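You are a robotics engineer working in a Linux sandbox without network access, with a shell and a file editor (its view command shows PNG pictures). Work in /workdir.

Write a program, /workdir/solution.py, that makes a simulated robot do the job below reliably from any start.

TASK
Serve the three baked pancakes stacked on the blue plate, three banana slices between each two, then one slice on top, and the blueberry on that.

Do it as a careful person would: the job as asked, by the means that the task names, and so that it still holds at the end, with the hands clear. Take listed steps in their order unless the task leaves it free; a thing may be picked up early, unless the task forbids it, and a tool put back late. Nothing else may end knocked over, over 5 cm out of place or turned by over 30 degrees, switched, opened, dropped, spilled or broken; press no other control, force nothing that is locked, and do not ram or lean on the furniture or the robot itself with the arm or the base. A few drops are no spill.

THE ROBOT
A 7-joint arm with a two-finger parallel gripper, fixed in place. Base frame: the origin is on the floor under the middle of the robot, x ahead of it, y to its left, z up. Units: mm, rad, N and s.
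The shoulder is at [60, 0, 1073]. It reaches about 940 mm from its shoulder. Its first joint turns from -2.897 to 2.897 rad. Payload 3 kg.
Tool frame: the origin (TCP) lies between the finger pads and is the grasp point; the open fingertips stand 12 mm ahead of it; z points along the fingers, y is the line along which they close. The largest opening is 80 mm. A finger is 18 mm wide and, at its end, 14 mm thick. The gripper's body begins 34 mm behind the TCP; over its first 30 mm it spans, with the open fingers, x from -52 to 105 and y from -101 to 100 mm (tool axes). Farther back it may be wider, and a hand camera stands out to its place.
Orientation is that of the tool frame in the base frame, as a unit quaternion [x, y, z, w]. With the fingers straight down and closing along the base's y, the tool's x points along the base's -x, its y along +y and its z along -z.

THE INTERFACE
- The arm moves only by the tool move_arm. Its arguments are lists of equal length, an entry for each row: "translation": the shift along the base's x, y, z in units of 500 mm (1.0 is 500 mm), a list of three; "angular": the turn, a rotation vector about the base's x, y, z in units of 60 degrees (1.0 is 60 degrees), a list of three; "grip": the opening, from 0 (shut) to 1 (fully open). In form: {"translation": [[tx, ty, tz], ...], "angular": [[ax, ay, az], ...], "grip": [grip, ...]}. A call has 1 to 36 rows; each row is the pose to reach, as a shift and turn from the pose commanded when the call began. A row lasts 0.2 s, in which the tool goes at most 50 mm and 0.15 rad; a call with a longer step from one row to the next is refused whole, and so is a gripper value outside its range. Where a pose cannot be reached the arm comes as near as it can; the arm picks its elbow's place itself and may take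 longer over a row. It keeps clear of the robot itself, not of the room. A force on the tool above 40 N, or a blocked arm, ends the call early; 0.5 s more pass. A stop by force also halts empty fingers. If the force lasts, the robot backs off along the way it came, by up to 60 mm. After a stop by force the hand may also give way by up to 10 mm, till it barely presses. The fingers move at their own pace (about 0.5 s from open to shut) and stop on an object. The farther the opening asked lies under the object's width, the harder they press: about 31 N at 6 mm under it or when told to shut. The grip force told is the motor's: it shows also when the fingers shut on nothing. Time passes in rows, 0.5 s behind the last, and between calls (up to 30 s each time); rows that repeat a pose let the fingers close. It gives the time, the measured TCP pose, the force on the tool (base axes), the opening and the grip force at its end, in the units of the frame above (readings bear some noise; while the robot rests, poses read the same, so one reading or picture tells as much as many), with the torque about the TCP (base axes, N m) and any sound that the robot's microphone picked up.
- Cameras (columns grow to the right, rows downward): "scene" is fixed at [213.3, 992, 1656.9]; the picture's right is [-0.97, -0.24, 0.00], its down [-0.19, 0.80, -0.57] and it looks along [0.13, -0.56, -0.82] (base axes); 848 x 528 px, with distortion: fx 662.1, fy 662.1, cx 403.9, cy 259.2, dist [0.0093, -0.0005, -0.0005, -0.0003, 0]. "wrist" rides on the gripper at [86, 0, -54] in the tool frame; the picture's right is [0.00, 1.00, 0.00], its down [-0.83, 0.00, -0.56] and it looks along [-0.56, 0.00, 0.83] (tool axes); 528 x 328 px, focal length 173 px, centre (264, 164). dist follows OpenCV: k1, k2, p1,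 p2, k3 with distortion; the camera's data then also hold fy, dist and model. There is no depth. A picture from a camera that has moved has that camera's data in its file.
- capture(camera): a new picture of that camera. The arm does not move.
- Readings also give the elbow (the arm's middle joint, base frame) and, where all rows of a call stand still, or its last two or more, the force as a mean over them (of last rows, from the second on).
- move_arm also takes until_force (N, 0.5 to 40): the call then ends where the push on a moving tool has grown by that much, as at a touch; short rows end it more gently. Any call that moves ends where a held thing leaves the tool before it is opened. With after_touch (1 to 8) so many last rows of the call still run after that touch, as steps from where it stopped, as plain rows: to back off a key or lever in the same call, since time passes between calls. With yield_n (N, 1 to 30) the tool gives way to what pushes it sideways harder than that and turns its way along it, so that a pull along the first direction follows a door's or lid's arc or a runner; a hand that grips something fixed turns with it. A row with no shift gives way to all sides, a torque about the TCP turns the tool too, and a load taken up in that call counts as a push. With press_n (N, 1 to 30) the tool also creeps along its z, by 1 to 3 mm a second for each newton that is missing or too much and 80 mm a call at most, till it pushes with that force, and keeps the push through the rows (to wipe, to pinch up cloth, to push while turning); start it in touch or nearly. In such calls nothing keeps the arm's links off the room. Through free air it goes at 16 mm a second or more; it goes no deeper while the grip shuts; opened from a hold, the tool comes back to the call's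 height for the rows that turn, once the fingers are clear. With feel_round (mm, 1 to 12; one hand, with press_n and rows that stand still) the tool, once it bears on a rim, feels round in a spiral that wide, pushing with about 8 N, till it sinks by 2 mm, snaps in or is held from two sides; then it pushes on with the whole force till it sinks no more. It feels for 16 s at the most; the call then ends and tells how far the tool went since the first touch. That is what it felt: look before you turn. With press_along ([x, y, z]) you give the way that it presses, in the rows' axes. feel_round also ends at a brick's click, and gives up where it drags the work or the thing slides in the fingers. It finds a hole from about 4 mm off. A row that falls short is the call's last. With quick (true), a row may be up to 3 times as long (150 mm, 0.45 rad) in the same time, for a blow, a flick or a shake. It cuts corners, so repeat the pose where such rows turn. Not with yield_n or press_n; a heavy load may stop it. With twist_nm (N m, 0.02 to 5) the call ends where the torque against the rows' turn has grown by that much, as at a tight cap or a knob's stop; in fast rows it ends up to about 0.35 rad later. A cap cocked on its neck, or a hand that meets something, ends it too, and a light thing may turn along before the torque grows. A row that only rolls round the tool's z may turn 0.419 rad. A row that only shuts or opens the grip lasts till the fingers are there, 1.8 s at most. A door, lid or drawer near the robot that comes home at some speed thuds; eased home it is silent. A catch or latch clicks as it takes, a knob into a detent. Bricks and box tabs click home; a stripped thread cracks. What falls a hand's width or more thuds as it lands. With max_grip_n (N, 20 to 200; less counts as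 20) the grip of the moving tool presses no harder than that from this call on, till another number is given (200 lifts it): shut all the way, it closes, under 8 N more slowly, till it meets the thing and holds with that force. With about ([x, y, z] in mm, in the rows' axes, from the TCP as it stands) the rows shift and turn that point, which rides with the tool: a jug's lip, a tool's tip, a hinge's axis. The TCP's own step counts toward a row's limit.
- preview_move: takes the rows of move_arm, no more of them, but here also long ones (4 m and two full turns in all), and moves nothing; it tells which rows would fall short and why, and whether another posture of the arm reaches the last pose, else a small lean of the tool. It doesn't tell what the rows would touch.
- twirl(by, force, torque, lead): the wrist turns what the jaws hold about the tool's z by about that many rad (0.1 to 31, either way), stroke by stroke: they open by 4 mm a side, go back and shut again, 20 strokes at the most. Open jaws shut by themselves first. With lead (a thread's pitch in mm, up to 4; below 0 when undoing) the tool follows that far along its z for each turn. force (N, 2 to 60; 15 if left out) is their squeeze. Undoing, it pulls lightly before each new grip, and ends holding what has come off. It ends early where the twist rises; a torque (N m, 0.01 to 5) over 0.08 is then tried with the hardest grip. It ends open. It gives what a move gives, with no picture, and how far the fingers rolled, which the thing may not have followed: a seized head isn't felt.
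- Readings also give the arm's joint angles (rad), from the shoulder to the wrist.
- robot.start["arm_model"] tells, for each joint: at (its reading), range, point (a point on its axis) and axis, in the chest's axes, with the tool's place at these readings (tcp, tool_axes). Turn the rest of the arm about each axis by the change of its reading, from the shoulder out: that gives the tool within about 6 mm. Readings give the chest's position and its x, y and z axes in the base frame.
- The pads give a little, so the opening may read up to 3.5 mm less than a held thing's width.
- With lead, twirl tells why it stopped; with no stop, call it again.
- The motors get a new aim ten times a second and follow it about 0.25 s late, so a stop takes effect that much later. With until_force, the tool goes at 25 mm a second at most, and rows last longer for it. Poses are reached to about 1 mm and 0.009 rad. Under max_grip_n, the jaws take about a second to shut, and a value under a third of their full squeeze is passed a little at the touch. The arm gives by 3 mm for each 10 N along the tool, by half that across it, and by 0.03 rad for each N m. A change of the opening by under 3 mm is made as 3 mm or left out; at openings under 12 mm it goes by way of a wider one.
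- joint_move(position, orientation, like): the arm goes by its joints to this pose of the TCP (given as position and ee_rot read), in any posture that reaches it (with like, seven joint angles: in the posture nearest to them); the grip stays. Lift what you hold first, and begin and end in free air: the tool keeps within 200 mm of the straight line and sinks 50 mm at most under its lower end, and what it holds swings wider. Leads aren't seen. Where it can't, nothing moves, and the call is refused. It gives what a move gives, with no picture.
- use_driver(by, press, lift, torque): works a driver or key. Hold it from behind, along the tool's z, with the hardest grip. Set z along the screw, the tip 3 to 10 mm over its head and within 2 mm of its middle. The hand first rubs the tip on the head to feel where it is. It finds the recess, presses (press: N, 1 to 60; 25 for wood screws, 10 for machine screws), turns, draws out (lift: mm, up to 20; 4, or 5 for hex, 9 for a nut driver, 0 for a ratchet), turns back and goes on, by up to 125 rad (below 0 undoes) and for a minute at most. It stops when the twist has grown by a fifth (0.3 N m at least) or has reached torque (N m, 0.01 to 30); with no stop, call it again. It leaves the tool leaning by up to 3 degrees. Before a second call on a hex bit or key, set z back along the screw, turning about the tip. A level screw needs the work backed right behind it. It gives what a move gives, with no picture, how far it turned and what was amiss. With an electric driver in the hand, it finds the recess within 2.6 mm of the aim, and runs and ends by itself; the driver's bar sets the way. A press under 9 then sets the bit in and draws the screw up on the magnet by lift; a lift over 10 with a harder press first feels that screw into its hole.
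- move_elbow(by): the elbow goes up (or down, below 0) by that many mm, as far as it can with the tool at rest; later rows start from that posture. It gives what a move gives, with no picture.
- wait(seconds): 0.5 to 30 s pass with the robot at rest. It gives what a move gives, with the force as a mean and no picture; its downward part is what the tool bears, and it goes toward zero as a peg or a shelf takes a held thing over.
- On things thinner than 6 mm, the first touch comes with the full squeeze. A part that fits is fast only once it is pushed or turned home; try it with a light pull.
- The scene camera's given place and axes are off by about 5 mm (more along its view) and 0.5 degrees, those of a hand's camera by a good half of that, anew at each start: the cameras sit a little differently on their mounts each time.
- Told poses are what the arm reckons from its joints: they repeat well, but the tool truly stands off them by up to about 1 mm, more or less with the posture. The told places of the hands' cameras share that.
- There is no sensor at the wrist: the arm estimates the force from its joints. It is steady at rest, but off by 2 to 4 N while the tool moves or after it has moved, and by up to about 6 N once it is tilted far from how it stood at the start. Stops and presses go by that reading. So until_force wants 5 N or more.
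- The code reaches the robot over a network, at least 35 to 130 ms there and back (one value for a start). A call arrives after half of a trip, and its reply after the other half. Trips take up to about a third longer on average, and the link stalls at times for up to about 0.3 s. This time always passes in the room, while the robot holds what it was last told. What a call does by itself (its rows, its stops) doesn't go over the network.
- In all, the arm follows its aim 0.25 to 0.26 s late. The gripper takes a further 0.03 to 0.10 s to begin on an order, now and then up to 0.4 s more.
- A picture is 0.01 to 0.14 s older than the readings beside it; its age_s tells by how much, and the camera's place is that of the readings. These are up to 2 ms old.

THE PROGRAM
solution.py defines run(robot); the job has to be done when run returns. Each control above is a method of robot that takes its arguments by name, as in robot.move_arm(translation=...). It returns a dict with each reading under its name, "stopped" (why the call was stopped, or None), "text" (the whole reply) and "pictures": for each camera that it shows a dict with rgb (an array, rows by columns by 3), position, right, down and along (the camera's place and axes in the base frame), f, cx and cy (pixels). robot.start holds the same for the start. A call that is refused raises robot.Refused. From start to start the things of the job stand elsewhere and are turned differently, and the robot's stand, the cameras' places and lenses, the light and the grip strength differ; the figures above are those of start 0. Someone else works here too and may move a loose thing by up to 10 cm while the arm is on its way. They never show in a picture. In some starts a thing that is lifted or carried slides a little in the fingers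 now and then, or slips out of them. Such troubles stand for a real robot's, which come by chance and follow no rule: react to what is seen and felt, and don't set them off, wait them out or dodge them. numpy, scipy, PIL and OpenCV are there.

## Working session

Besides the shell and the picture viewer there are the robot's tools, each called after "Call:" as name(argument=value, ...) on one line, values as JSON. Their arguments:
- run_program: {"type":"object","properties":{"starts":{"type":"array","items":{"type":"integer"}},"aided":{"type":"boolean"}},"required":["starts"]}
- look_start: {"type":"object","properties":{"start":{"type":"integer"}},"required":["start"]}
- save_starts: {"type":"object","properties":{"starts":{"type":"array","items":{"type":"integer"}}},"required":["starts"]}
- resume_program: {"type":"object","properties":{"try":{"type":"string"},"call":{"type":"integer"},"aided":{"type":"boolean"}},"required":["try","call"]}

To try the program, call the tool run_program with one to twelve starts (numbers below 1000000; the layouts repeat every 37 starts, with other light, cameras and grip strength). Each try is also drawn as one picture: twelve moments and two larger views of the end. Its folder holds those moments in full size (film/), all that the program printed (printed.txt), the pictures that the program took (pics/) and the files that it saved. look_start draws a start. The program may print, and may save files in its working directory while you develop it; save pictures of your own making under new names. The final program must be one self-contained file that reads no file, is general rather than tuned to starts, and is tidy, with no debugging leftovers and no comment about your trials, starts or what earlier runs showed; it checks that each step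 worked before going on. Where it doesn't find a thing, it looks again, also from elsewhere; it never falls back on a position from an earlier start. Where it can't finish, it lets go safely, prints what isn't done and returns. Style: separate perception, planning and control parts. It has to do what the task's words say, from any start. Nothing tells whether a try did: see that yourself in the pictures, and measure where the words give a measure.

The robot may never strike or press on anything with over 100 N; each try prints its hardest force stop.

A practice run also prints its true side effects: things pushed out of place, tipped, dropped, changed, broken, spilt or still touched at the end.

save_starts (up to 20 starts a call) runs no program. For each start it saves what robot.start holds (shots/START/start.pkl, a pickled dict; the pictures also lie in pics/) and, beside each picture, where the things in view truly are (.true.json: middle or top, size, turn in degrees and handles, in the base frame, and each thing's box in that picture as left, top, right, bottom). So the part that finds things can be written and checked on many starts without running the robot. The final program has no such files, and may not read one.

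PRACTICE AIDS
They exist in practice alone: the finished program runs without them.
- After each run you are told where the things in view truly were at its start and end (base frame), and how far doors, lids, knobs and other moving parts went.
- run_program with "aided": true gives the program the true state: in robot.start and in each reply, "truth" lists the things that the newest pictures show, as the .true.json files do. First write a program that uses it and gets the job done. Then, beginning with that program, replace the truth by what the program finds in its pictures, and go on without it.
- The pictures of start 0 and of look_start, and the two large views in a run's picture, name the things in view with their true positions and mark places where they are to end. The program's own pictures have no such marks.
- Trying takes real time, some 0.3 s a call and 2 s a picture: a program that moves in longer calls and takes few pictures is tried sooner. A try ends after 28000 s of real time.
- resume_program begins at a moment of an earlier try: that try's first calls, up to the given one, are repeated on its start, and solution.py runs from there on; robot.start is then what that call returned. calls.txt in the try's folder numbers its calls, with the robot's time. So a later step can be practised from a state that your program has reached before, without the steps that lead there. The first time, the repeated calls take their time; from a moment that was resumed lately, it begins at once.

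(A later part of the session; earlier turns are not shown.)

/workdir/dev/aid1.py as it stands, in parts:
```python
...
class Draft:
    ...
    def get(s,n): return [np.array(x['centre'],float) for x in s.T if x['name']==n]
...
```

```bash
cd /workdir; cat src/a_base.py src/c_plan.py
```

```text
"""Stacks three pancakes on the blue plate, with banana slices between and a slice and a berry on top.

The parts: sizes and geometry, perception, planning, control, and the job that ties them together.
Lengths are in mm and angles in rad; places are in the robot's base frame unless said otherwise.
"""
from collections import namedtuple
from dataclasses import dataclass, field, replace

import cv2
import numpy as np
from scipy.optimize import least_squares
from scipy.spatial.transform import Rotation

# ======================================================================================
# Sizes and geometry
# ======================================================================================

DEG = np.pi / 180
UP = np.array([0.0, 0.0, 1.0])

TABLE_Z = 760.0
BOARD_Z = 772.0
BOARD_HALF = np.array([100.0, 110.0])
RACK_Z = 815.0
RACK_HALF = np.array([88.0, 97.0])
PLATE_R = 110.0
PLATE_FLOOR_Z, PLATE_RIM_Z = 766.0, 780.0
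PLATE_PROFILE = ((66.0, 82.0, PLATE_R), (PLATE_FLOOR_Z, 777.0, PLATE_RIM_Z))    # radii, heights
PANCAKE_R, PANCAKE_H = 52.0, 12.0
RIM_R = PANCAKE_H / 2                   # a pancake's rim is half round
FLAT_R = PANCAKE_R - RIM_R
SLICE_R, SLICE_H = 15.8, 15.0
BERRY_R, BERRY_H = 8.6, 13.0

OPEN = 80.0
PAD_BACK, PAD_TIP, PAD_HALF = -3.5, 12.4, 9.0       # a finger pad's extent along the tool's z and x
PAD_LENGTH, FINGER_THICK = PAD_TIP - PAD_BACK, 14.0

Pose = namedtuple("Pose", "p R opening")
Rect = namedtuple("Rect", "xy yaw half")


def unit(v):
    return np.asarray(v, float) / np.linalg.norm(v)


def cross(a, b):
    return np.array([a[1] * b[2] - a[2] * b[1], a[2] * b[0] - a[0] * b[2], a[0] * b[1] - a[1] * b[0]])


def heading(azimuth):
    return np.array([np.cos(azimuth), np.sin(azimuth), 0.0])


def azimuth_of(v):
    return np.arctan2(v[1], v[0])


def wrap(angle):
    return (angle + np.pi) % (2 * np.pi) - np.pi


def at_height(xy, z):
    return np.array([xy[0], xy[1], z], float)


def apart(a, b):
    """The distance between two places, seen from above."""
    return float(np.hypot(a[0] - b[0], a[1] - b[1]))


def rotation(vector):
    return cv2.Rodrigues(np.asarray(vector, float))[0]


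def turn_between(first, second):
    return Rotation.from_matrix(second @ first.T).as_rotvec()


def dip(azimuth, angle):
    """The rotation that tips the level direction at this azimuth downward."""
    return rotation(heading(azimuth + np.pi / 2) * angle)


def shifted(pose, by):
    return pose._replace(p=pose.p + by)


def outside(rect, points):
    """How far points lie outside a rectangle, seen from above; negative inside."""
    c, s = np.cos(rect.yaw), np.sin(rect.yaw)
    over = np.abs((points[..., :2] - rect.xy) @ np.array([[c, -s], [s, c]])) - rect.half
    return np.linalg.norm(np.maximum(over, 0), axis=-1) + np.minimum(over.max(axis=-1), 0)


# ======================================================================================
# Planning
# ======================================================================================

SHOULDER = np.array([60.0, 0.0, 1073.0])
UPPER_ARM, FOREARM, FOREARM_KINK = 326.6, 392.8, 12.1 * DEG
WRIST_BACK, WRIST_ASIDE = 207.0, 88.0
TOOL_DOWN = np.diag([1.0, -1.0, -1.0])
CAMERA_AT = np.array([86.0, 0.0, -54.0])
CAMERA_ALONG = np.array([-0.56, 0.0, 0.83])

WEDGE = 12.5            # the least opening round a pancake: it hangs in the jaws by its weight, unsqueezed
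LEAST_GAP, SAFE_GAP = 2.5, 4.5      # between the lower finger and the rack's frame
DEEP = 38.5             # a good hold has the pad's back edge this near to the pancake's middle
DRAW_LIFT = 5.5
SLIDE_IN = 40.0         # the level way along which the lower finger goes under a pancake
SLIDE_ON = (8.0, 11.0)  # a pancake slides ahead while it is let down: this far, and this far for each rad of pitch
SLICE_RING = 32.0       # the slices of a layer lie on a circle of this radius
SLICE_TURNS = (0.0, 116 * DEG, -116 * DEG)


def lattice(xs, ys, zs):
    return np.stack(np.meshgrid(xs, ys, zs), axis=-1).reshape(-1, 3).astype(float)


def ring(count):
    angles = np.arange(count) * 2 * np.pi / count
    return np.column_stack([np.cos(angles), np.sin(angles), np.zeros(count)])


HAND = np.vstack([
    lattice(np.linspace(-31, 31, 6), np.linspace(-101, 101, 29), [-34]),         # body, toward the fingers
    lattice(np.linspace(-31, 31, 6), [-101, 101], np.linspace(-44, -104, 6)),    # body, both ends
    lattice([66, 86, 105], [-20, 0, 20], [-36, -60, -85]),                       # camera
    lattice([-52], [-20, 0, 20], [-36, -60, -85]),                               # plug
    *[52 * ring(12) + [0, 0, z] for z in (-115, -160, -205)]])                   # wrist


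def finger(opening, sign):
    """Points on the finger at the tool's +y or -y."""
    across = np.linspace(-PAD_HALF, PAD_HALF, 4)
    points = np.vstack([lattice(across, [0, FINGER_THICK], [PAD_TIP, 4, PAD_BACK]), lattice(across, [27], [-16, -30])])
    return (points + [0, opening / 2, 0]) * [1, sign, 1]


def placed(points, pose):
    return points @ pose.R.T + pose.p


@dataclass
class World:
    """Where things stand, as last seen."""
    plate: np.ndarray = None
    rack: Rect = None
    board: Rect = None
    pancakes: list = field(default_factory=list)    # the middles of those not yet served
    fruit: list = field(default_factory=list)       # the tops of slices and berry not yet served
    stack: np.ndarray = None                        # the middle of the stack's upper face

    def heights(self, points, margin):
        """The height of what stands under each point, or within the margin of it."""
        xy = points[:, :2]
        radius = np.linalg.norm(xy - self.plate[:2], axis=1) if self.plate is not None else np.inf
        z = np.where(radius < PLATE_R + margin, np.interp(radius + margin, *PLATE_PROFILE), TABLE_Z)
        for rect, top in ((self.board, BOARD_Z), (self.rack, RACK_Z)):
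            if rect is not None:
                z = np.where(outside(rect, xy) < margin, np.maximum(z, top), z)
        discs = [(middle + UP * RIM_R, PANCAKE_R) for middle in self.pancakes] + [(top, SLICE_R) for top in self.fruit]
        if self.stack is not None:
            discs.append((self.stack, PANCAKE_R))
        for top, size in discs:
            z = np.where(np.linalg.norm(xy - top[:2], axis=1) < size + margin, np.maximum(z, top[2]), z)
        return z

    def room(self, points, margin=5.0):
        """The least height of these points over what stands under them."""
        return float(np.min(points[:, 2] - self.heights(points, margin)))


# ---- the arm's reach

def posture(pose):
    """With the elbow up: the span from shoulder to wrist, and the wrist's twist, bend and roll."""
    along = pose.R[:, 2]
    flange = pose.p - WRIST_BACK * along - SHOULDER
    forearm = unit(flange)
    for _ in range(4):
        wrist = flange - WRIST_ASIDE * unit(forearm - along * (forearm @ along) + 1e-9)
        span = np.linalg.norm(wrist)
        corner = np.arccos(np.clip((span ** 2 + FOREARM ** 2 - UPPER_ARM ** 2) / (2 * span * FOREARM), -1, 1))
        slope = np.arcsin(wrist[2] / span) - corner - FOREARM_KINK
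        forearm = heading(azimuth_of(wrist)) * np.cos(slope) + UP * np.sin(slope)
    hinge = unit(cross(forearm, along))
    twist = np.arccos(np.clip(hinge @ heading(azimuth_of(wrist) + np.pi / 2), -1, 1))
    roll = np.arctan2(cross(hinge, pose.R[:, 0]) @ along, hinge @ pose.R[:, 0])
    return span, twist, np.arccos(forearm @ along), wrap(roll + 135 * DEG)


def ease(pose):
    """How far the arm stays from its limits at this pose: about in rad, negative beyond them."""
    span, twist, bend, roll = posture(pose)
    return min((UPPER_ARM + FOREARM - 3 - span) / 70, (span - 230) / 100, 2.25 - twist, bend - 0.25, 2.7 - abs(roll))


def bearing(place):
    return azimuth_of(np.asarray(place)[:2] - SHOULDER[:2])


def upright(spin, lean=0.0):
    """Fingers down and the camera toward this azimuth; with lean, the fingers point that way too."""
    return dip(spin, -lean) @ rotation(UP * spin) @ TOOL_DOWN


def slanted(azimuth, pitch, side):
    """The jaws one over the other and tipped down toward the azimuth; the camera is left (side 1) or right (-1)."""
    along, closing = heading(azimuth), UP * side
    return dip(azimuth, pitch) @ np.column_stack([cross(closing, along), closing, along])


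# ---- ways through the air

def to_polar(pose):
    """Reach, bearing, height, spin, two tilts and opening; the spin is counted as the last joint can wind it."""
    axis = cross(-UP, pose.R[:, 2])
    tilt = axis / max(np.linalg.norm(axis), 1e-9) * np.arccos(np.clip(-pose.R[2, 2], -1, 1))
    turn = bearing(pose.p)
    spin = turn + 220 * DEG + wrap(azimuth_of(rotation(-tilt) @ pose.R[:, 0]) - turn - 220 * DEG)
    return np.r_[apart(pose.p, SHOULDER), turn, pose.p[2], spin, (rotation(-UP * spin) @ tilt)[:2], pose.opening]


def from_polar(state):
    reach, turn, z, spin, tilt_x, tilt_y, opening = state
    return Pose(at_height(SHOULDER + reach * heading(turn), z),
                rotation(UP * spin) @ rotation([tilt_x, tilt_y, 0.0]) @ TOOL_DOWN, opening)


def route(start, goal, world, load=None, margin=22.0):
    """Legs that lead up, across over everything on the table, and down. The load is given in the tool frame.

    An empty hand hangs straight down for a long spin, and the arm draws in where it would be stretched.
    """
    first, last = to_polar(start), to_polar(goal)
    t = np.linspace(0, 1, 21)[:, None]
    states = first + (last - first) * t
    if load is None:
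        power = 1 + 2 * max(0.0, abs(last[3] - first[3]) - 0.5)
        states[:, 4:6] = first[4:6] * (1 - t) ** power + last[4:6] * t ** power
    spans = np.maximum(680, np.maximum(posture(start)[0] - 150 * t, posture(goal)[0] - 150 * (1 - t)))[:, 0]
    for _ in range(2):
        cruise = 0.0
        for pose in map(from_polar, states):
            parts = [HAND, finger(pose.opening, 1), finger(pose.opening, -1)] + ([] if load is None else [load])
            cruise = max(cruise, pose.p[2] + margin - world.room(placed(np.vstack(parts), pose), margin))
        states[:, 2] = np.maximum(states[:, 2], cruise)
        for state, span in zip(states[1:-1], spans[1:-1]):
            state[0] -= max(0.0, posture(from_polar(state))[0] - span)
    way = [from_polar(state) for state in states]
    return [way[:1], way[1:], [goal]]


def view_poses(target, distance, near_spin):
    """Poses from which the wrist camera looks down on the target, the handiest first."""
    options = []
    for spin in bearing(target) + np.arange(110, 351, 30) * DEG:
        for lean in np.array([30, 18]) * DEG:
            R = upright(spin, lean)
            pose = Pose(target + UP * distance - R @ CAMERA_AT, R, OPEN)
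            cost = abs(spin - near_spin) - 4 * min(ease(pose), 0.35) - lean
            options.append((cost, len(options), pose))
    return [pose for _, _, pose in sorted(options)]


# ---- pancakes

Grip = namedtuple("Grip", "azimuth pitch side ahead aside cost")    # ahead, aside: the middle, from the pad's back edge
Hold = namedtuple("Hold", "middle normal side opening")             # a held pancake, in the tool frame
Scoop = namedtuple("Scoop", "front under lifting")
Laying = namedtuple("Laying", "above touch lowering leaving")


def pad_pose(edge, R, side, opening):
    """The pose that has the middle of the lower pad's back edge at this place."""
    return Pose(edge + R[:, 1] * side * opening / 2 - R[:, 2] * PAD_BACK, R, opening)


def tipped(middle, offset, azimuth, tilt):
    """Where a point of a pancake's underside goes as the pancake is tipped toward the azimuth, rolling on its rim."""
    ahead = heading(azimuth)
    return middle + ahead * (FLAT_R + RIM_R * tilt) + dip(azimuth, tilt) @ (offset - ahead * FLAT_R - UP * RIM_R)


def scoop(middle, grip):
    """The pose in front of an overhanging pancake, that with a finger under it, and those that start to tip it up.

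    The finger follows the pancake's arc and rather gets ahead of it, so that the round rim never comes onto the pad.
    Shutting the jaws at the last pose tips the pancake on until it is a little steeper than the pads.
    """
    R, ahead = slanted(grip.azimuth, grip.pitch, grip.side), heading(grip.azimuth)
    offset = -rotation(UP * grip.azimuth) @ [grip.ahead, grip.aside, 0.0]
    under = pad_pose(middle + offset - UP * (RIM_R + 2.5), R, grip.side, OPEN)
    rise = tipped(middle, offset, grip.azimuth, grip.pitch + 3 * DEG)[2] - (middle[2] - RIM_R)
    last = np.arcsin(max(2.0, rise - (OPEN - WEDGE) / 2 * np.cos(grip.pitch)) / (FLAT_R + grip.ahead))
    lifting = [pad_pose(tipped(middle, offset, grip.azimuth, tilt) + ahead * max(0.0, tilt / DEG - 13) / 4, R, grip.side, OPEN)
               for tilt in np.linspace(0, last, int(np.ceil(last / (3 * DEG))) + 1)]
    return Scoop(shifted(under, -ahead * SLIDE_IN), under, lifting)


def depth_of(grip):
    """How far from the pancake's middle the pad's back edge bears on it."""
    return np.hypot(grip.ahead, max(0.0, abs(grip.aside) - PAD_HALF))


def finger_gap(middle, grip, rack):
    """How far the lower finger stays from the rack's frame; for drawing a pancake out, its tip may reach under it."""
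    _, under, lifting = scoop(middle, grip)
    if depth_of(grip) > DEEP + 1.5:
        points = placed(finger(OPEN, -grip.side), shifted(under, UP * DRAW_LIFT))
        return float(np.min(outside(rack, points) + np.clip(RACK_Z - 3 - points[:, 2], 0, 2.5)))
    poses = [under, *lifting] + [lifting[-1]._replace(opening=OPEN - shut) for shut in (6, 12, 24)]
    points = np.vstack([placed(finger(pose.opening, -grip.side), pose) for pose in poses])
    return float(outside(rack, points[points[:, 2] < RACK_Z + 1]).min())


def grips(middle, world, azimuths=None):
    """The ways to get a finger under a pancake on the rack, the safest first."""
    rest = replace(world, rack=None, pancakes=[other for other in world.pancakes if apart(other, middle) > 20])
    sites = []
    for depth in np.arange(DEEP, 43.6, 1.0):
        for aside in np.arange(-36.0, 37, 3):
            beside = max(0.0, abs(aside) - PAD_HALF)
            sites.append((0.4 * depth + 0.8 * max(0.0, depth - 41.5) + beside / 3.5 + abs(aside) / 20, np.sqrt(depth ** 2 - beside ** 2), aside))
    sites = np.array(sorted(sites))
    corners = lattice([0, PAD_LENGTH - 3], [-PAD_HALF, 0, PAD_HALF], [0]) - np.c_[sites[:, 1:], np.zeros(len(sites))][:, None]
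    found = []
    for azimuth in bearing(middle) + np.r_[-110:-14:5, 15:111:5] * DEG if azimuths is None else azimuths:
        side = 1 if wrap(azimuth - bearing(middle)) > 0 else -1
        gaps = outside(world.rack, middle + corners @ rotation(UP * azimuth).T).min(axis=1)
        order = np.argsort(sites[:, 0] - 1.5 * np.minimum(gaps, SAFE_GAP + 0.5))
        for cost, ahead, aside in sites[order[gaps[order] > LEAST_GAP - 1][:14]]:
            found.append(least_pitch(middle, Grip(azimuth, 0.0, side, ahead, aside, cost), world, rest))
    return sorted(filter(None, found), key=lambda grip: grip.cost)


def least_pitch(middle, grip, world, rest):
    """The grip with the least pitch at which the hand clears everything, and its cost; None if there is none."""
    for pitch in np.arange(21, 44, 2) * DEG:
        grip = grip._replace(pitch=pitch)
        front, under, lifting = scoop(middle, grip)
        freedom = min(ease(front), ease(lifting[-1]))
        if freedom < -0.25:
            return None
        slide = [shifted(front, (under.p - front.p) * t) for t in (0, 0.25, 0.5, 0.75, 1)]
        hand = np.vstack([placed(HAND, pose) for pose in slide + lifting[-1:]])
        lower = np.vstack([placed(finger(OPEN, -grip.side), pose) for pose in slide])
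        if freedom > 0 and min(world.room(hand, 3.0), rest.room(lower)) > 4:
            gap = finger_gap(middle, grip, world.rack)
            cost = grip.cost + pitch / (6 * DEG) - 1.5 * min(gap, SAFE_GAP) - 12 * min(freedom, 0.25)
            return grip._replace(cost=cost) if gap >= LEAST_GAP else None
    return None


def drawing(middle, grip, rack):
    """Poses that raise a pancake's near side a little, draw it farther over the rack's edge and let it down."""
    under = scoop(middle, grip).under
    back = -heading(grip.azimuth + np.arctan2(grip.aside - np.clip(grip.aside, -PAD_HALF, PAD_HALF), grip.ahead))
    way = back * max([length for length in range(1, 17) if outside(rack, middle + back * length) < -13], default=0)
    return [shifted(under, UP * DRAW_LIFT), shifted(under, UP * DRAW_LIFT + way), shifted(under, way)]


def expected_hold(grip):
    """How a pancake hangs in the jaws after this grip."""
    R = slanted(0.0, 0.0, grip.side)
    droop = dip(np.arctan2(grip.aside, grip.ahead), 7 * DEG)
    return Hold(R.T @ droop @ [grip.ahead, grip.aside, 0] + [0, 0, PAD_BACK], R.T @ droop @ UP, grip.side, WEDGE + 0.5)


def held_points(hold):
    """Points round a held pancake's rim, in the tool frame."""
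    across = unit(cross(hold.normal, [0, 0, 1.0]))
    circle = ring(16) @ np.array([across, cross(hold.normal, across), hold.normal]) * PANCAKE_R
    return np.vstack([hold.middle + circle + hold.normal * side for side in (-RIM_R, RIM_R)])


def tipping_skew(hold):
    """On open jaws a pancake tips away from the pad's nearest corner: this far left of where the fingers point."""
    aside = hold.side * hold.middle[0]
    return np.arctan2(aside - np.clip(aside, -PAD_HALF, PAD_HALF), hold.middle[2] - PAD_BACK)


def laying(hold, seat, floor, azimuth, world):
    """Poses that set a held pancake's far rim down and then lower its near side on the opening jaws.

    The seat is the middle of its underside as it is to lie, the floor the height of what is under the finger.
    """
    side, ahead = hold.side, heading(azimuth)
    offset = -rotation(UP * azimuth) @ [hold.middle[2] - PAD_BACK, side * hold.middle[0], 0.0]

    def clear(*poses):
        return world.room(np.vstack([placed(HAND, pose) for pose in poses])) > 4

    for pitch in np.arange(22, 60) * DEG:
        middle = seat + UP * RIM_R - heading(azimuth + 1.3 * tipping_skew(hold)) * (SLIDE_ON[0] + SLIDE_ON[1] * pitch)
        R = slanted(azimuth, pitch, side)
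        normal = R @ hold.normal
        lowest = hold.middle + FLAT_R * R.T @ unit(normal * normal[2] - UP)
        place = tipped(middle, UP * RIM_R, azimuth_of(normal), np.arccos(normal[2])) - R @ hold.middle
        touch = Pose(at_height(place, middle[2] - (R @ lowest)[2] - 1.5), R, hold.opening)
        if clear(touch):
            break
    else:
        return None

    def finger_clear(pose):
        ground = replace(world, stack=None if floor < PLATE_RIM_Z else at_height(seat, floor))
        return shifted(pose, UP * max(0.0, 2.5 - ground.room(placed(finger(pose.opening, -side), pose), 2.0)))

    first_tilt, last_tilt = pitch, np.arcsin((floor + 22 - seat[2]) / (FLAT_R - offset @ ahead))
    lowering = []
    for t in np.linspace(0, 1, 11)[1:]:
        edge = tipped(middle, offset, azimuth, first_tilt + (last_tilt - first_tilt) * t)
        opening = hold.opening + (OPEN - hold.opening) * min(1.0, 1.35 * t)
        for pitch in np.arange(pitch - 2 * DEG, 80 * DEG, DEG / 2):
            pose = finger_clear(pad_pose(edge, slanted(azimuth, pitch, side), side, opening))
            if pitch > (20 + 36 * t) * DEG and clear(pose, shifted(pose, -ahead * 12 + UP * 4)):
                break
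        else:
            return None
        lowering.append(pose)
    back = -heading(azimuth + tipping_skew(hold))
    leaving = [finger_clear(shifted(pose, back * way + UP * way / 3)) for way in (5, 10, 15, 20)]
    if not clear(*leaving):
        return None
    return Laying(shifted(touch, UP * 16), touch, lowering, leaving + [shifted(leaving[-1], UP * 50 + back * 12)])


def layings(hold, seat, floor, world, azimuths=None):
    """The ways to lay a held pancake down, the safest first, each with the azimuth that the fingers point to."""
    found = []
    for azimuth in bearing(seat) + hold.side * np.arange(20, 111, 10) * DEG if azimuths is None else azimuths:
        plan = laying(hold, seat, floor, azimuth, world)
        if plan is not None and hold.side * wrap(azimuth - bearing(seat)) > 0:
            freedom = min(ease(pose) for pose in (plan.above, plan.lowering[-1], plan.leaving[-1]))
            steepness = -plan.touch.R[2, 2] - plan.lowering[-1].R[2, 2]
            if freedom > 0:
                found.append((4 * steepness - min(freedom, 0.6), azimuth, plan))
    return [(azimuth, plan) for _, azimuth, plan in sorted(found, key=lambda item: item[0])]


# ---- fruit

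def slice_seats(top, azimuth):
    """Where the three slices go on a pancake, so that the next can be laid from this direction."""
    return [top + heading(azimuth + turn) * SLICE_RING for turn in SLICE_TURNS]


def fruit_pose(foot, lean, opening, turn=-25 * DEG):
    """The pose with the pads on either side of a piece of fruit whose underside has its middle at the foot."""
    R = upright(bearing(foot) + turn, lean)
    pad_middle = (PAD_TIP + PAD_BACK) / 2
    height = 2.0 + PAD_HALF * np.sin(lean) + (PAD_TIP - pad_middle) * np.cos(lean)
    return Pose(foot + UP * height - R[:, 2] * pad_middle, R, opening)


def fruit_lean(*feet):
    """The least lean of the tool with which the arm reaches these places."""
    leans = np.arange(0, 41, 4) * DEG
    return max(leans, key=lambda lean: min(0.3, *[ease(fruit_pose(foot, lean, OPEN)) for foot in feet]) - 0.1 * lean)
```

```bash
cd /workdir; cat src/d_arm.py dev/aid1.py
```

```text
# ======================================================================================
# Control
# ======================================================================================

class Trouble(Exception):
    """A step did not go as planned."""


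class Slipped(Trouble):
    """The robot reports that a held thing left the fingers."""


def between(first, second, t):
    return Pose(first.p + (second.p - first.p) * t, rotation(turn_between(first.R, second.R) * t) @ first.R,
                first.opening + (second.opening - first.opening) * t)


def rows_along(poses, step, turn):
    """Rows that lead smoothly from the first of these poses through the others, starting and ending slowly."""
    lengths = [max(np.linalg.norm(b.p - a.p) / step, np.linalg.norm(turn_between(a.R, b.R)) / turn, 1e-6)
               for a, b in zip(poses, poses[1:])]
    marks = np.r_[0, np.cumsum(lengths)]
    if marks[-1] < 1e-3 and poses[0].opening == poses[-1].opening:
        return []
    t = np.linspace(0, 1, int(np.ceil(1.3 * marks[-1])) + 1)[1:]
    rows = []
    for mark in marks[-1] * (0.4 * t + 0.6 * t * t * (3 - 2 * t)):
        k = min(np.searchsorted(marks, mark) - 1, len(lengths) - 1)
        rows.append(between(poses[k], poses[k + 1], (mark - marks[k]) / lengths[k]))
    return rows


class Arm:
    """Moves the tool through poses given in the base frame, and checks that it got there."""
    MOST_ROWS = 36

    def __init__(self, robot):
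        self.robot = robot
        self.reading = robot.start
        self.pose = self.measured()

    def measured(self):
        return Pose(np.array(self.reading["position"], float), Rotation.from_quat(self.reading["ee_rot"]).as_matrix(),
                    self.reading["gripper_width"])

    def arguments(self, rows):
        return dict(translation=[((row.p - self.pose.p) / 500).tolist() for row in rows],
                    angular=[(turn_between(self.pose.R, row.R) / (60 * DEG)).tolist() for row in rows],
                    grip=[float(np.clip(row.opening / OPEN, 0, 1)) for row in rows])

    def reaches(self, poses):
        """Whether the arm can go through these poses, one after the other."""
        picks = np.unique(np.linspace(0, len(poses) - 1, self.MOST_ROWS).round().astype(int))
        try:
            return "would fall short" not in self.robot.preview_move(**self.arguments([poses[k] for k in picks]))
        except self.robot.Refused:
            return False

    def run(self, rows):
        """One row each 0.2 s."""
        for first in range(0, len(rows), self.MOST_ROWS):
            part = rows[first:first + self.MOST_ROWS]
            self.reading = self.robot.move_arm(**self.arguments(part))
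            now, stop = self.measured(), self.reading["stopped"]
            fell_short = any(key.startswith("out of reach") for key in self.reading)
            if not stop and not fell_short:
                self.pose = part[-1]
                continue
            self.pose = now
            if stop and "left the tool" in stop:
                raise Slipped(stop)
            raise Trouble(stop or "a pose was out of reach")

    def move(self, *poses, step=45.0, turn=0.14):
        self.run(rows_along([self.pose, *poses], step, turn))

    def travel(self, legs, step=45.0, turn=0.14):
        rows, start = [], self.pose
        for leg in legs:
            rows += rows_along([start, *leg], step, turn)
            start = leg[-1]
        self.run(rows)

    def open_to(self, opening):
        self.run([self.pose._replace(opening=opening)])

    def close_to(self, least):
        """Shuts the jaws to within a millimetre over this opening; they go by whole millimetres from where they are."""
        now = self.reading["gripper_width"]
        self.open_to(now - np.floor(now - least) + 0.3)
        self.pose = self.pose._replace(opening=max(self.pose.opening, self.reading["gripper_width"]))

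    def picture(self, camera):
        return self.robot.capture(camera=camera)["pictures"][camera]

import pickle
np.set_printoptions(precision=1,suppress=True,linewidth=170)
LOG=[]
class Draft:
    def __init__(s,robot):
        s.A=Arm(robot); s.w=World(); s.T=robot.start['truth']; s.known={}
        T=s.T if isinstance(s.T,list) else s.T['things']
        s.T=T; s.start=T
        P=s.get('baked pancake'); s.w.pancakes=P
        a=azimuth_of(P[1]-P[0]); c=np.mean(P,0)-rotation(UP*a)@[62/3,-98/3,0]; s.w.rack=Rect(c[:2],a,RACK_HALF)
        s.w.plate=s.get('blue plate')[0]
        s.slices=[at_height(c,772) for c in s.get('banana slice')]; s.berry=at_height(s.get('blueberry')[0],772)
        s.w.fruit=[c+UP*15 for c in s.slices]
        b=[x for x in T if x['name']=='fruit board']
        if b: s.w.board=Rect(np.array(b[0]['centre'][:2]),b[0]['yaw']*DEG,BOARD_HALF)
    def get(s,n): return [np.array(x['centre'],float) for x in s.T if x['name']==n]
    def near(s,n,p):
        L=[x for x in s.T if x['name']==n]
        if not L: return None,None
        x=min(L,key=lambda x:np.linalg.norm(np.array(x['centre'])-p)); return np.array(x['centre'],float),x.get('tilt')
    def snap(s,tag,cam='wrist'):
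        o=s.A.robot.capture(camera=cam); T=o.get('truth',[]); s.T=T if isinstance(T,list) else T['things']
        LOG.append(dict(tag=tag,cam=cam,truth=s.T,pose=tuple(s.A.measured()),cmd=tuple(s.A.pose),q=s.A.reading['joint angles'],t=s.A.reading['time_s']))
        pickle.dump(LOG,open('log.pkl','wb'))
    def state(s,tag):
        A=s.A; m=A.measured()
        print('  %-6s t%5.0f err'%(tag,A.reading['time_s']),m.p-A.pose.p,'rot',turn_between(A.pose.R,m.R)/DEG,'q',np.array(A.reading['joint angles']),'e%.2f'%ease(A.pose))
    def go(s,goal,load=None,**kw):
        legs=route(s.A.pose,goal,s.w,load)
        s.A.travel(legs,**kw)
    def view(s,target,tag,dist=170,spin=None,skip=0):
        spin=to_polar(s.A.pose)[3] if spin is None else spin
        for pose in view_poses(target,dist,spin)[skip:]:
            if s.A.reaches(sum(route(s.A.pose,pose,s.w),[])): break
            print('  view not reachable',(to_polar(pose)[3]-bearing(target))/DEG,ease(pose))
        s.go(pose); s.snap(tag)
    def held(s,side,say=1):
        m=s.A.measured(); c,t=s.near('baked pancake',m.p+m.R[:,2]*40); c=m.R.T@(c-m.p)
        if np.linalg.norm(c)>70: raise Trouble('pancake lost')
        d=unit(c*[1,0,1]-[0,0,8]); droop=np.arctan2(-side*c[1],np.hypot(c[0],c[2]-5))
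        n=np.array([0,side,0])*np.cos(droop)+d*np.sin(droop)
        if say: print('  held',c,'tilt',t,'w',m.opening,'gf',s.A.reading['gripper_force'])
        return Hold(c,n,side,s.A.pose.opening)
    def choose(s,seat,floor,worst):
        opts=[]
        for m in s.w.pancakes:
            G=grips(m,s.w)
            if G: opts.append((G[0].cost,m,G))
        c,m,G=max(opts,key=lambda o:o[0])
        rest=replace(s.w,pancakes=[p for p in s.w.pancakes if p is not m])
        az=layings(expected_hold(G[0]),seat,floor,rest)[0][0]
        return m,G[0],az
    def pancake(s,m,g,az,seat,floor):
        A=s.A
        for k in range(4):
            s.view(m,'pancake',spin=to_polar(scoop(m,g).front)[3])
            c,_=s.near('baked pancake',m)
            if apart(c,m)>2:
                print('MOVED pancake',c-m); s.w.pancakes=s.get('baked pancake'); s.w.pancakes=[p for p in s.w.pancakes if apart(p,s.w.plate)>60]
                r=[x for x in s.T if x['name']=='pancake rack']; print(r,s.w.rack)
                if r: s.w.rack=Rect(np.array(r[0]['centre'][:2]),r[0]['yaw']*DEG,RACK_HALF)
                m=c; g=grips(m,s.w)[0]; continue
            sc=scoop(m,g)
            print('grip p%.0f D%.0f a%.0f/%.0f'%(g.pitch/DEG,(g.azimuth-bearing(m))/DEG,g.ahead,g.aside),A.reaches(sum(route(A.pose,sc.front,s.w),[])+[sc.under]+sc.lifting))
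            s.go(sc.front); s.snap('front')
            c,_=s.near('baked pancake',m)
            if apart(c,m)<2: break
            print('MOVED at front',c-m)
        A.move(sc.under,step=10); s.snap('under')
        for k in range(3):
            if depth_of(g)<DEEP+1.5: break
            A.travel([[p] for p in drawing(m,g,s.w.rack)],step=4); s.snap('drawn'); c,_=s.near('baked pancake',m)
            s.w.pancakes=[c if apart(p,m)<20 else p for p in s.w.pancakes]; d=rotation(-UP*g.azimuth)@(c-m); m=c
            g=grips(m,s.w,[g.azimuth])[0]; sc=scoop(m,g); A.move(sc.under,step=6)
            print('  drawn',d,'p%.0f a%.0f/%.0f gap %.1f'%(g.pitch/DEG,g.ahead,g.aside,finger_gap(m,g,s.w.rack)))
        top=sc.lifting[-1]
        A.run(sc.lifting+[top]+[top._replace(opening=w) for w in np.linspace(80,18,15)[1:]])
        s.snap('tipped'); A.close_to(WEDGE)
        s.w.pancakes=[p for p in s.w.pancakes if apart(p,m)>20]
        A.move(shifted(A.pose,UP*35),step=10); s.snap('held'); hold=s.held(g.side)
        L=layings(hold,seat,floor,s.w,None if floor<770 else az+np.array([0,5,-5,10,-10])*DEG)
        az,plan=L[0] if floor<770 else min(L,key=lambda l:abs(l[0]-az))
        s.go(plan.above,held_points(hold),step=30,turn=.1); s.snap('above'); hold=s.held(g.side,0)
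        c,_=s.near('blue plate',seat)
        if apart(c,s.w.plate)>2: print('MOVED plate',c-s.w.plate); seat=seat+at_height(c-s.w.plate,0); s.w.plate=c
        plan=laying(hold,seat,floor,az,s.w)
        A.move(plan.above,step=20); A.move(plan.touch,step=5)
        A.run(plan.lowering); s.snap('lowered'); c0,t0=s.near('baked pancake',seat)
        A.run(plan.leaving[:-1]); A.move(plan.leaving[-1],step=25)
        s.w.stack=seat+UP*12
        s.view(s.w.stack,'stack',150)
        c,t=s.near('baked pancake',seat+UP*6); Rz=rotation(-UP*az)
        print('LAID D%.0f pitch %.0f-%.0f'%(wrap(az-bearing(seat))/DEG,np.arcsin(-plan.touch.R[2,2])/DEG,np.arcsin(-plan.lowering[-1].R[2,2])/DEG),'low',Rz@(c0-seat),t0,'end',Rz@(c-seat-UP*6),t,'plate',s.near('blue plate',seat)[0]-s.w.plate)
        s.w.stack=c+UP*6; s.w.plate=s.near('blue plate',seat)[0]
    def fruit(s,foot,seat,name):
        A=s.A; berry=name=='blueberry'; h=13 if berry else 15; wo=30 if berry else 42
        for k in range(4):
            lean=fruit_lean(foot,seat); at=fruit_pose(foot,lean,wo)
            s.go(shifted(at,UP*60)); s.snap('over '+name)
            c,_=s.near(name,foot)
            if apart(c,foot)>2: print('MOVED',name,c-foot); foot=at_height(c,c[2]-h/2); continue
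            A.move(shifted(at,UP*20),step=25); A.move(at,step=10); s.snap('at '+name)
            c,_=s.near(name,foot)
            if apart(c,foot)>2: print('MOVED late',name,c-foot); foot=at_height(c,c[2]-h/2); continue
            A.close_to(15.0 if berry else 30.0); g=(A.reading['gripper_width'],A.reading['gripper_force'])
            s.w.fruit=[f for f in s.w.fruit if apart(f,foot)>10]
            to=fruit_pose(seat+UP*.5,lean,A.pose.opening); slips=0; lost=False
            for goal,kw in ((shifted(A.pose,UP*25),dict(step=15)),(shifted(to,UP*25),dict(step=40))):
                for j in range(6):
                    try:
                        s.go(goal,np.array([[0,0,20.]]),**kw); break
                    except Slipped:
                        slips+=1; s.snap('slip '+name); m=A.measured(); c,_=s.near(name,m.p)
                        if np.linalg.norm(c-m.p)>20: lost=True; break
                if not lost: s.snap('held '+name)
                m=A.measured(); c,t=s.near(name,m.p); ih=m.R.T@(c-m.p)
                if np.linalg.norm(ih)>20: lost=True; break
            if lost:
                print('LOST',name,c,t,g,'slips',slips); foot=at_height(c,c[2]-h/2); A.open_to(wo); continue
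            c,_=s.near('blue plate',seat)
            if apart(c,s.w.plate)>2:
                print('MOVED plate',c-s.w.plate); d=at_height(c-s.w.plate,0); seat=seat+d; s.w.plate=c; s.w.stack=s.w.stack+d; to=shifted(to,d); A.move(shifted(to,UP*25))
            for j in range(3):
                try: A.move(to,step=8); break
                except Slipped: slips+=1
            A.open_to(wo-2); A.move(shifted(A.pose,UP*45),step=20); s.snap('put '+name)
            c,t=s.near(name,seat+UP*h/2)
            if slips or apart(c,seat)>2 or t or abs(ih[2]-7.5)>2 or g[1]>4.5: print(name[:6],'lean %.0f'%(lean/DEG),g,'slips',slips,'inhand',ih,'end',c-seat-UP*h/2,t)
            return c+UP*h/2
    def work(s):
        s.snap('scene','scene')
        mid=np.mean(s.slices,0)
        s.view(s.w.plate,'overview',330)
        for sp in (130,240,340): s.view(mid,'board',170,bearing(mid)+sp*DEG)
        seat=at_height(s.w.plate,766); floor=766
        m,g,az=s.choose(seat,floor,True)
        s.slices.sort(key=lambda c:-apart(c,SHOULDER))
        for layer in range(3):
            s.pancake(m,g,az,seat,floor)
            top=s.w.stack; floor=top[2]; seat=top+UP*15
            if layer==2: break
            s.w.stack=seat
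            m,g,az=s.choose(seat,floor,True)
            for k in range(3):
                p0=s.w.plate.copy()
                s.fruit(s.slices.pop(),slice_seats(top,az+tipping_skew(expected_hold(g))/2)[k],'banana slice')
                d=at_height(s.w.plate-p0,0); top=top+d; seat=seat+d
            s.view(top,'layer',150); s.snap('scene','scene')
        s.w.stack=seat
        t=s.fruit(s.slices.pop(),top,'banana slice'); s.w.stack=t+UP*13
        s.fruit(s.berry,t,'blueberry')
        s.view(t,'final',150); s.snap('scene','scene')
def run(robot):
    d=Draft(robot)
    try: d.work()
    except Trouble as e: print('TROUBLE',e,[(k,v) for k,v in d.A.reading.items() if k.startswith(('out','joint an','posi'))]); d.snap('trouble','scene'); d.snap('trouble')
```

Call:
run_program(starts=[9,11,26,17], aided=true)

```text
start 9: the program ran to its end; ended at 49 s after 32 calls; force stops 0; side effects: none; picture: runs/029_start9/film.png
truly, at the start (base frame, mm): baked pancake middle [218.0, 835.0, 821.0], turned -50.0 degrees; baked pancake middle [288.0, 752.0, 821.0], turned 20.0 degrees; baked pancake middle [388.0, 827.0, 821.0], turned 90.0 degrees; banana slice middle [500.0, 428.0, 779.0], turned -65.0 degrees; banana slice middle [528.0, 368.0, 779.0], turned -34.0 degrees; banana slice middle [555.0, 308.0, 779.0], turned -3.0 degrees; banana slice middle [564.0, 457.0, 779.0], turned 28.0 degrees; banana slice middle [591.0, 397.0, 779.0], turned 59.0 degrees; banana slice middle [619.0, 337.0, 779.0], turned 90.0 degrees; banana slice middle [667.0, 395.0, 779.0], turned 121.0 degrees; blueberry middle [639.0, 457.0, 778.0], turned -65.0 degrees; blue plate middle [406.0, 582.0, 770.0], turned -47.0 degrees
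truly, at the end (base frame, mm): baked pancake middle [218.0, 835.0, 821.0], turned -50.0 degrees; baked pancake middle [288.0, 752.0, 821.0], turned 20.0 degrees; baked pancake middle [381.0, 852.0, 821.0], turned 94.0 degrees; banana slice middle [564.0, 457.0, 779.0], turned 28.0 degrees; banana slice middle [591.0, 397.0, 779.0], turned 59.0 degrees; banana slice middle [619.0, 337.0, 779.0], turned 90.0 degrees; banana slice middle [667.0, 395.0, 779.0], turned 121.0 degrees; blueberry middle [639.0, 457.0, 778.0], turned -65.0 degrees; blue plate middle [406.0, 582.0, 770.0], turned -47.0 degrees; pancake rack middle [310.0, 841.0, 787.0], turned -50.0 degrees
grip p39 D40 a44/9 False
  drawn [-13.9  -0.6   0. ] p39 a38/-6 gap 5.1
TROUBLE pancake lost [('position', [388.5, 810.5, 911.2]), ('joint angles', [0.578, 1.391, 1.063, 1.047, -0.457, 0.483, 0.698])]

start 11: the program ran to its end; ended at 288 s after 225 calls; force stops 0; side effects: none; picture: runs/029_start11/film.png
truly, at the start (base frame, mm): baked pancake middle [308.0, 698.0, 821.0], turned -34.0 degrees; baked pancake middle [398.0, 638.0, 821.0], turned 36.0 degrees; baked pancake middle [474.0, 737.0, 821.0], turned 106.0 degrees; banana slice middle [605.0, 196.0, 779.0], turned -20.0 degrees; banana slice middle [667.0, 173.0, 779.0], turned 11.0 degrees; banana slice middle [729.0, 150.0, 779.0], turned 42.0 degrees; banana slice middle [629.0, 262.0, 779.0], turned 73.0 degrees; banana slice middle [691.0, 239.0, 779.0], turned 104.0 degrees; banana slice middle [753.0, 216.0, 779.0], turned 135.0 degrees; banana slice middle [746.0, 291.0, 779.0], turned 166.0 degrees; blueberry middle [682.0, 315.0, 778.0], turned -20.0 degrees; blue plate middle [479.0, 440.0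, 770.0], turned -49.0 degrees; pancake rack middle [394.0, 729.0, 787.0], turned -34.0 degrees
truly, at the end (base frame, mm): baked pancake middle [478.0, 442.0, 826.0], turned -117.0 degrees; baked pancake middle [478.0, 441.0, 799.0], turned -39.0 degrees; baked pancake middle [479.0, 440.0, 772.0], turned 164.0 degrees; banana slice middle [502.0, 417.0, 786.0], turned 3.0 degrees; banana slice middle [501.0, 417.0, 813.0], turned 126.0 degrees; banana slice middle [477.0, 442.0, 840.0], turned -170.0 degrees; blueberry middle [477.0, 443.0, 854.0], turned -1.0 degrees; blue plate middle [479.0, 440.0, 770.0], turned -49.0 degrees; pancake rack middle [394.0, 729.0, 787.0], turned -34.0 degrees; fruit board middle [691.0, 239.0, 766.0], turned -20.0 degrees
grip p21 D40 a36/30 False
  drawn [-11.3  -6.    0. ] p23 a40/9 gap 4.8
  drawn [0. 0. 0.] p23 a40/9 gap 4.8
  drawn [0. 0. 0.] p23 a40/9 gap 4.8
  held [ 8.7 -3.1 37.9] tilt 29 w 13.5 gf 1.1
LAID D110 pitch 42-56 low [ 0.9  0.4 12. ] 7 end [0. 0. 0.] 0 plate [0. 0. 0.]
grip p21 D-40 a40/21 True
  drawn [-7.8 -3.3  0. ] p21 a40/9 gap 4.9
  held [-10.4   3.   36.4] tilt 27 w 13.5 gf 0.3
LAID D-100 pitch 34-56 low [-1.4 -0.2  6. ] 0 end [-1.4 -0.2  0. ] 0 plate [0. 0. 0.]
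grip p21 D-40 a41/18 True
  drawn [-8.2 -2.1  0. ] p21 a38/6 gap 4.4
  held [-5.6  2.5 36.3] tilt 25 w 12.7 gf 0.7
LAID D-100 pitch 24-56 low [-0.8  0.6  6. ] 0 end [-0.8  0.6  0. ] 0 plate [0. 0. 0.]
banana lean 0 (30.2, 1.5) slips 1 inhand [-0.4  0.3  7.9] end [-1.   0.   0.5] 0
bluebe lean 0 (16.7, 5.6) slips 0 inhand [0.8 0.9 7.2] end [0. 1. 0.] 0

start 26: the program ran to its end; ended at 288 s after 218 calls; force stops 0; side effects: none; picture: runs/029_start26/film.png
truly, at the start (base frame, mm): baked pancake middle [80.0, 754.0, 821.0], turned -16.0 degrees; baked pancake middle [183.0, 724.0, 821.0], turned 54.0 degrees; baked pancake middle [226.0, 841.0, 821.0], turned 124.0 degrees; banana slice middle [430.0, 425.0, 779.0], turned -57.0 degrees; banana slice middle [466.0, 370.0, 779.0], turned -26.0 degrees; banana slice middle [501.0, 314.0, 779.0], turned 5.0 degrees; banana slice middle [489.0, 463.0, 779.0], turned 36.0 degrees; banana slice middle [524.0, 408.0, 779.0], turned 67.0 degrees; banana slice middle [560.0, 352.0, 779.0], turned 98.0 degrees; banana slice middle [599.0, 417.0, 779.0], turned 129.0 degrees; blueberry middle [563.0, 474.0, 778.0], turned -57.0 degrees; blue plate middle [426.0, 676.0, 770.0], turned -47.0 degrees; fruit board middle [524.0, 408.0, 766.0], turned -57.0 degrees
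truly, at the end (base frame, mm): baked pancake middle [421.0, 680.0, 826.0], turned -71.0 degrees; baked pancake middle [423.0, 678.0, 799.0], turned -10.0 degrees; baked pancake middle [426.0, 676.0, 772.0], turned 123.0 degrees; banana slice middle [458.0, 671.0, 786.0], turned 27.0 degrees; banana slice middle [456.0, 676.0, 813.0], turned 122.0 degrees; banana slice middle [422.0, 680.0, 840.0], turned 153.0 degrees; blueberry middle [422.0, 679.0, 854.0], turned -38.0 degrees; blue plate middle [426.0, 676.0, 770.0], turned -47.0 degrees; pancake rack middle [152.0, 810.0, 787.0], turned -16.0 degrees; fruit board middle [524.0, 408.0, 766.0], turned -57.0 degrees
grip p35 D50 a41/18 False
  drawn [-11.7  -3.4   0. ] p39 a38/6 gap 5.1
  held [ 3.6 -3.  38.6] tilt 43 w 12.7 gf 0.4
LAID D70 pitch 42-56 low [ 0.  0. 12.] 7 end [0. 0. 0.] 0 plate [0. 0. 0.]
grip p31 D-25 a40/9 True
  drawn [-9.4 -0.4  0. ] p29 a38/0 gap 6.3
  held [-0.4  1.7 35.8] tilt 33 w 12.7 gf 0.1
LAID D-70 pitch 35-56 low [-3.3  1.5  8. ] 2 end [-3.3  1.5  0. ] 0 plate [0. 0. 0.]
grip p21 D-40 a42/15 True
  drawn [-10.   -0.8   0. ] p21 a38/6 gap 5.6
  held [-6.3  2.2 35.5] tilt 25 w 13.0 gf 1.1
LAID D-70 pitch 24-56 low [-1.3  1.8  9. ] 4 end [-2.3  1.7  0. ] 0 plate [0. 0. 0.]

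start 17: the program ran to its end; ended at 277 s after 218 calls; force stops 0; side effects: none; picture: runs/029_start17/film.png
truly, at the start (base frame, mm): baked pancake middle [200.0, 670.0, 821.0], turned -18.0 degrees; baked pancake middle [302.0, 636.0, 821.0], turned 52.0 degrees; baked pancake middle [349.0, 751.0, 821.0], turned 122.0 degrees; banana slice middle [656.0, 311.0, 779.0], turned -41.0 degrees; banana slice middle [706.0, 268.0, 779.0], turned -10.0 degrees; banana slice middle [756.0, 225.0, 779.0], turned 21.0 degrees; banana slice middle [701.0, 364.0, 779.0], turned 52.0 degrees; banana slice middle [751.0, 321.0, 779.0], turned 83.0 degrees; banana slice middle [801.0, 278.0, 779.0], turned 114.0 degrees; banana slice middle [821.0, 351.0, 779.0], turned 145.0 degrees; blueberry middle [769.0, 395.0, 778.0], turned -41.0 degrees; blue plate middle [529.0, 538.0, 770.0], turned -42.0 degrees; pancake rack middle [274.0, 723.0, 787.0], turned -18.0 degrees
truly, at the end (base frame, mm): baked pancake middle [531.0, 539.0, 826.0], turned -102.0 degrees; baked pancake middle [530.0, 538.0, 799.0], turned 84.0 degrees; baked pancake middle [528.0, 540.0, 772.0], turned 113.0 degrees; banana slice middle [558.0, 522.0, 813.0], turned 69.0 degrees; banana slice middle [531.0, 539.0, 840.0], turned 170.0 degrees; blueberry middle [531.0, 539.0, 854.0], turned -21.0 degrees; blue plate middle [529.0, 538.0, 770.0], turned -42.0 degrees; pancake rack middle [274.0, 723.0, 787.0], turned -18.0 degrees; fruit board middle [751.0, 321.0, 766.0], turned -41.0 degrees
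grip p33 D75 a41/15 True
  drawn [-12.4  -1.6   0. ] p29 a38/-6 gap 4.8
  held [-6.8 -2.  35.6] tilt 32 w 12.5 gf 0.5
LAID D90 pitch 43-56 low [ 2.1 -0.9 12. ] 8 end [ 2.1 -0.9  0. ] 0 plate [0. 0. 0.]
grip p35 D25 a40/-9 True
  drawn [-10.   -0.3   0. ] p33 a38/0 gap 5.6
  held [ 0.2 -4.2 36.8] tilt 39 w 13.5 gf 0.4
LAID D80 pitch 33-56 low [-2.  -0.9  6. ] 0 end [-2.  -0.9  0. ] 0 plate [0. 0. 0.]
grip p35 D-25 a40/9 True
  drawn [-10.   0.   0.] p33 a38/0 gap 7.2
  held [ 0.5  1.9 36.8] tilt 36 w 12.5 gf 0.9
LAID D-80 pitch 24-56 low [0.9 0.5 6. ] 0 end [0.9 0.5 0. ] 0 plate [0. 0. 0.]
```

```bash
cd /workdir; cat dev/m.py; ls runs/029_start9/pics | grep png; python - <<'E'
import pickle,numpy as np
np.set_printoptions(precision=1,suppress=True,linewidth=170)
L=pickle.load(open('runs/029_start9/log.pkl','rb'))
for l in L:
    print(l['tag'],l['pose'][0],l['cmd'][0],l['pose'][2],np.array(l['q']),[ (t['centre'],t.get('tilt')) for t in l['truth'] if t['name']=='baked pancake' and t['centre'][0]>350])
E
```

```text
#!/usr/bin/env python3
"m.py run cols scale crop(x0,y0,x1,y1 or -) rot names..."
import sys,cv2,numpy as np,glob,os
run=glob.glob(f'/workdir/runs/{sys.argv[1]}*')[0]; cols=int(sys.argv[2]); sc=float(sys.argv[3]); crop=sys.argv[4]; rot=int(sys.argv[5])
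ims=[]
for n in sys.argv[6:]:
  for f in sorted(glob.glob(f'{run}/pics/{n}.png')):
    im=cv2.imread(f)
    if crop!='-':
        x0,y0,x1,y1=map(int,crop.split(',')); im=im[y0:y1,x0:x1]
    im=np.ascontiguousarray(np.rot90(im,rot))
    im=cv2.resize(im,None,fx=sc,fy=sc,interpolation=cv2.INTER_CUBIC if sc>1 else cv2.INTER_AREA)
    cv2.putText(im,os.path.basename(f)[:5],(3,15),0,0.5,(0,255,255),1); ims.append(im)
H=max(i.shape[0] for i in ims);W=max(i.shape[1] for i in ims)
ims=[cv2.copyMakeBorder(i,0,H-i.shape[0],0,W-i.shape[1],0) for i in ims]
while len(ims)%cols: ims.append(ims[0]*0)
cv2.imwrite('/workdir/dev/a.png',np.vstack([np.hstack(ims[k:k+cols]) for k in range(0,len(ims),cols)]))
000_scene.png
000_wrist.png
001_scene.png
004_wrist.png
008_wrist.png
011_wrist.png
015_wrist.png
019_wrist.png
024_wrist.png
026_wrist.png
029_wrist.png
033_wrist.png
036_wrist.png
037_scene.png
038_wrist.png
scene [  -7.9  484.9 1065.6] [  -7.9  484.9 1065.6] 80.1 [ 0.5 -0.4  1.1  2.3  0.4  1.1  1.4] [([388.0, 827.0, 821.0], 0)]
overview [ 452.5  573.2 1010.2] [ 452.6  573.2 1010.2] 80.1 [ 0.4  0.9  0.8  1.2 -0.1  1.5  1.2] [([388.0, 827.0, 821.0], 0)]
board [621.9 381.4 852. ] [622.3 381.6 852.2] 80.1 [ 0.1  1.1  0.6  1.1 -0.2  1.5  0.7] [([388.0, 827.0, 821.0], 0)]
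board [578.2 431.4 852.2] [577.6 431.7 852.2] 80.1 [ 0.4  1.   0.6  1.2 -0.8  1.6 -0.4] [([388.0, 827.0, 821.0], 0)]
board [535.4 411.  852.7] [535.2 410.3 852.2] 80.1 [ 0.1  0.7  0.8  1.9 -1.3  1.1 -0.9] [([388.0, 827.0, 821.0], 0)]
pancake [345.7 804.8 901. ] [346.2 804.4 901.2] 80.1 [ 0.9  1.2  0.8  0.9 -1.3  1.1 -1.9] [([388.0, 827.0, 821.0], 0)]
front [413.9 777.3 841.4] [414.1 777.1 841.4] 80.1 [ 0.5  1.5  1.1  1.1 -0.5  0.4  0.6] [([388.0, 827.0, 821.0], 0)]
under [401.8 814.9 840.9] [401.5 815.  841.4] 80.1 [ 0.7  1.6  1.1  0.8 -0.4  0.5  0.6] [([388.0, 827.0, 821.0], 0)]
drawn [405.6 801.8 841.2] [405.9 801.7 841.4] 80.1 [ 0.6  1.5  1.1  0.9 -0.4  0.5  0.6] [([393.0, 814.0, 821.0], 0)]
tipped [388.4 810.2 875.9] [387.9 810.2 876.2] 18.4 [ 0.6  1.4  1.   1.  -0.4  0.5  0.6] [([384.0, 840.0, 848.0], 39)]
held [388.5 810.5 911.2] [387.9 810.2 911.2] 13.3 [ 0.6  1.4  1.1  1.  -0.5  0.5  0.7] [([381.0, 852.0, 821.0], 0)]
trouble [388.5 810.5 911.2] [387.9 810.2 911.2] 13.3 [ 0.6  1.4  1.1  1.  -0.5  0.5  0.7] [([381.0, 852.0, 821.0], 0)]
trouble [388.5 810.5 911.2] [387.9 810.2 911.2] 13.3 [ 0.6  1.4  1.1  1.  -0.5  0.5  0.7] [([381.0, 852.0, 821.0], 0)]
```

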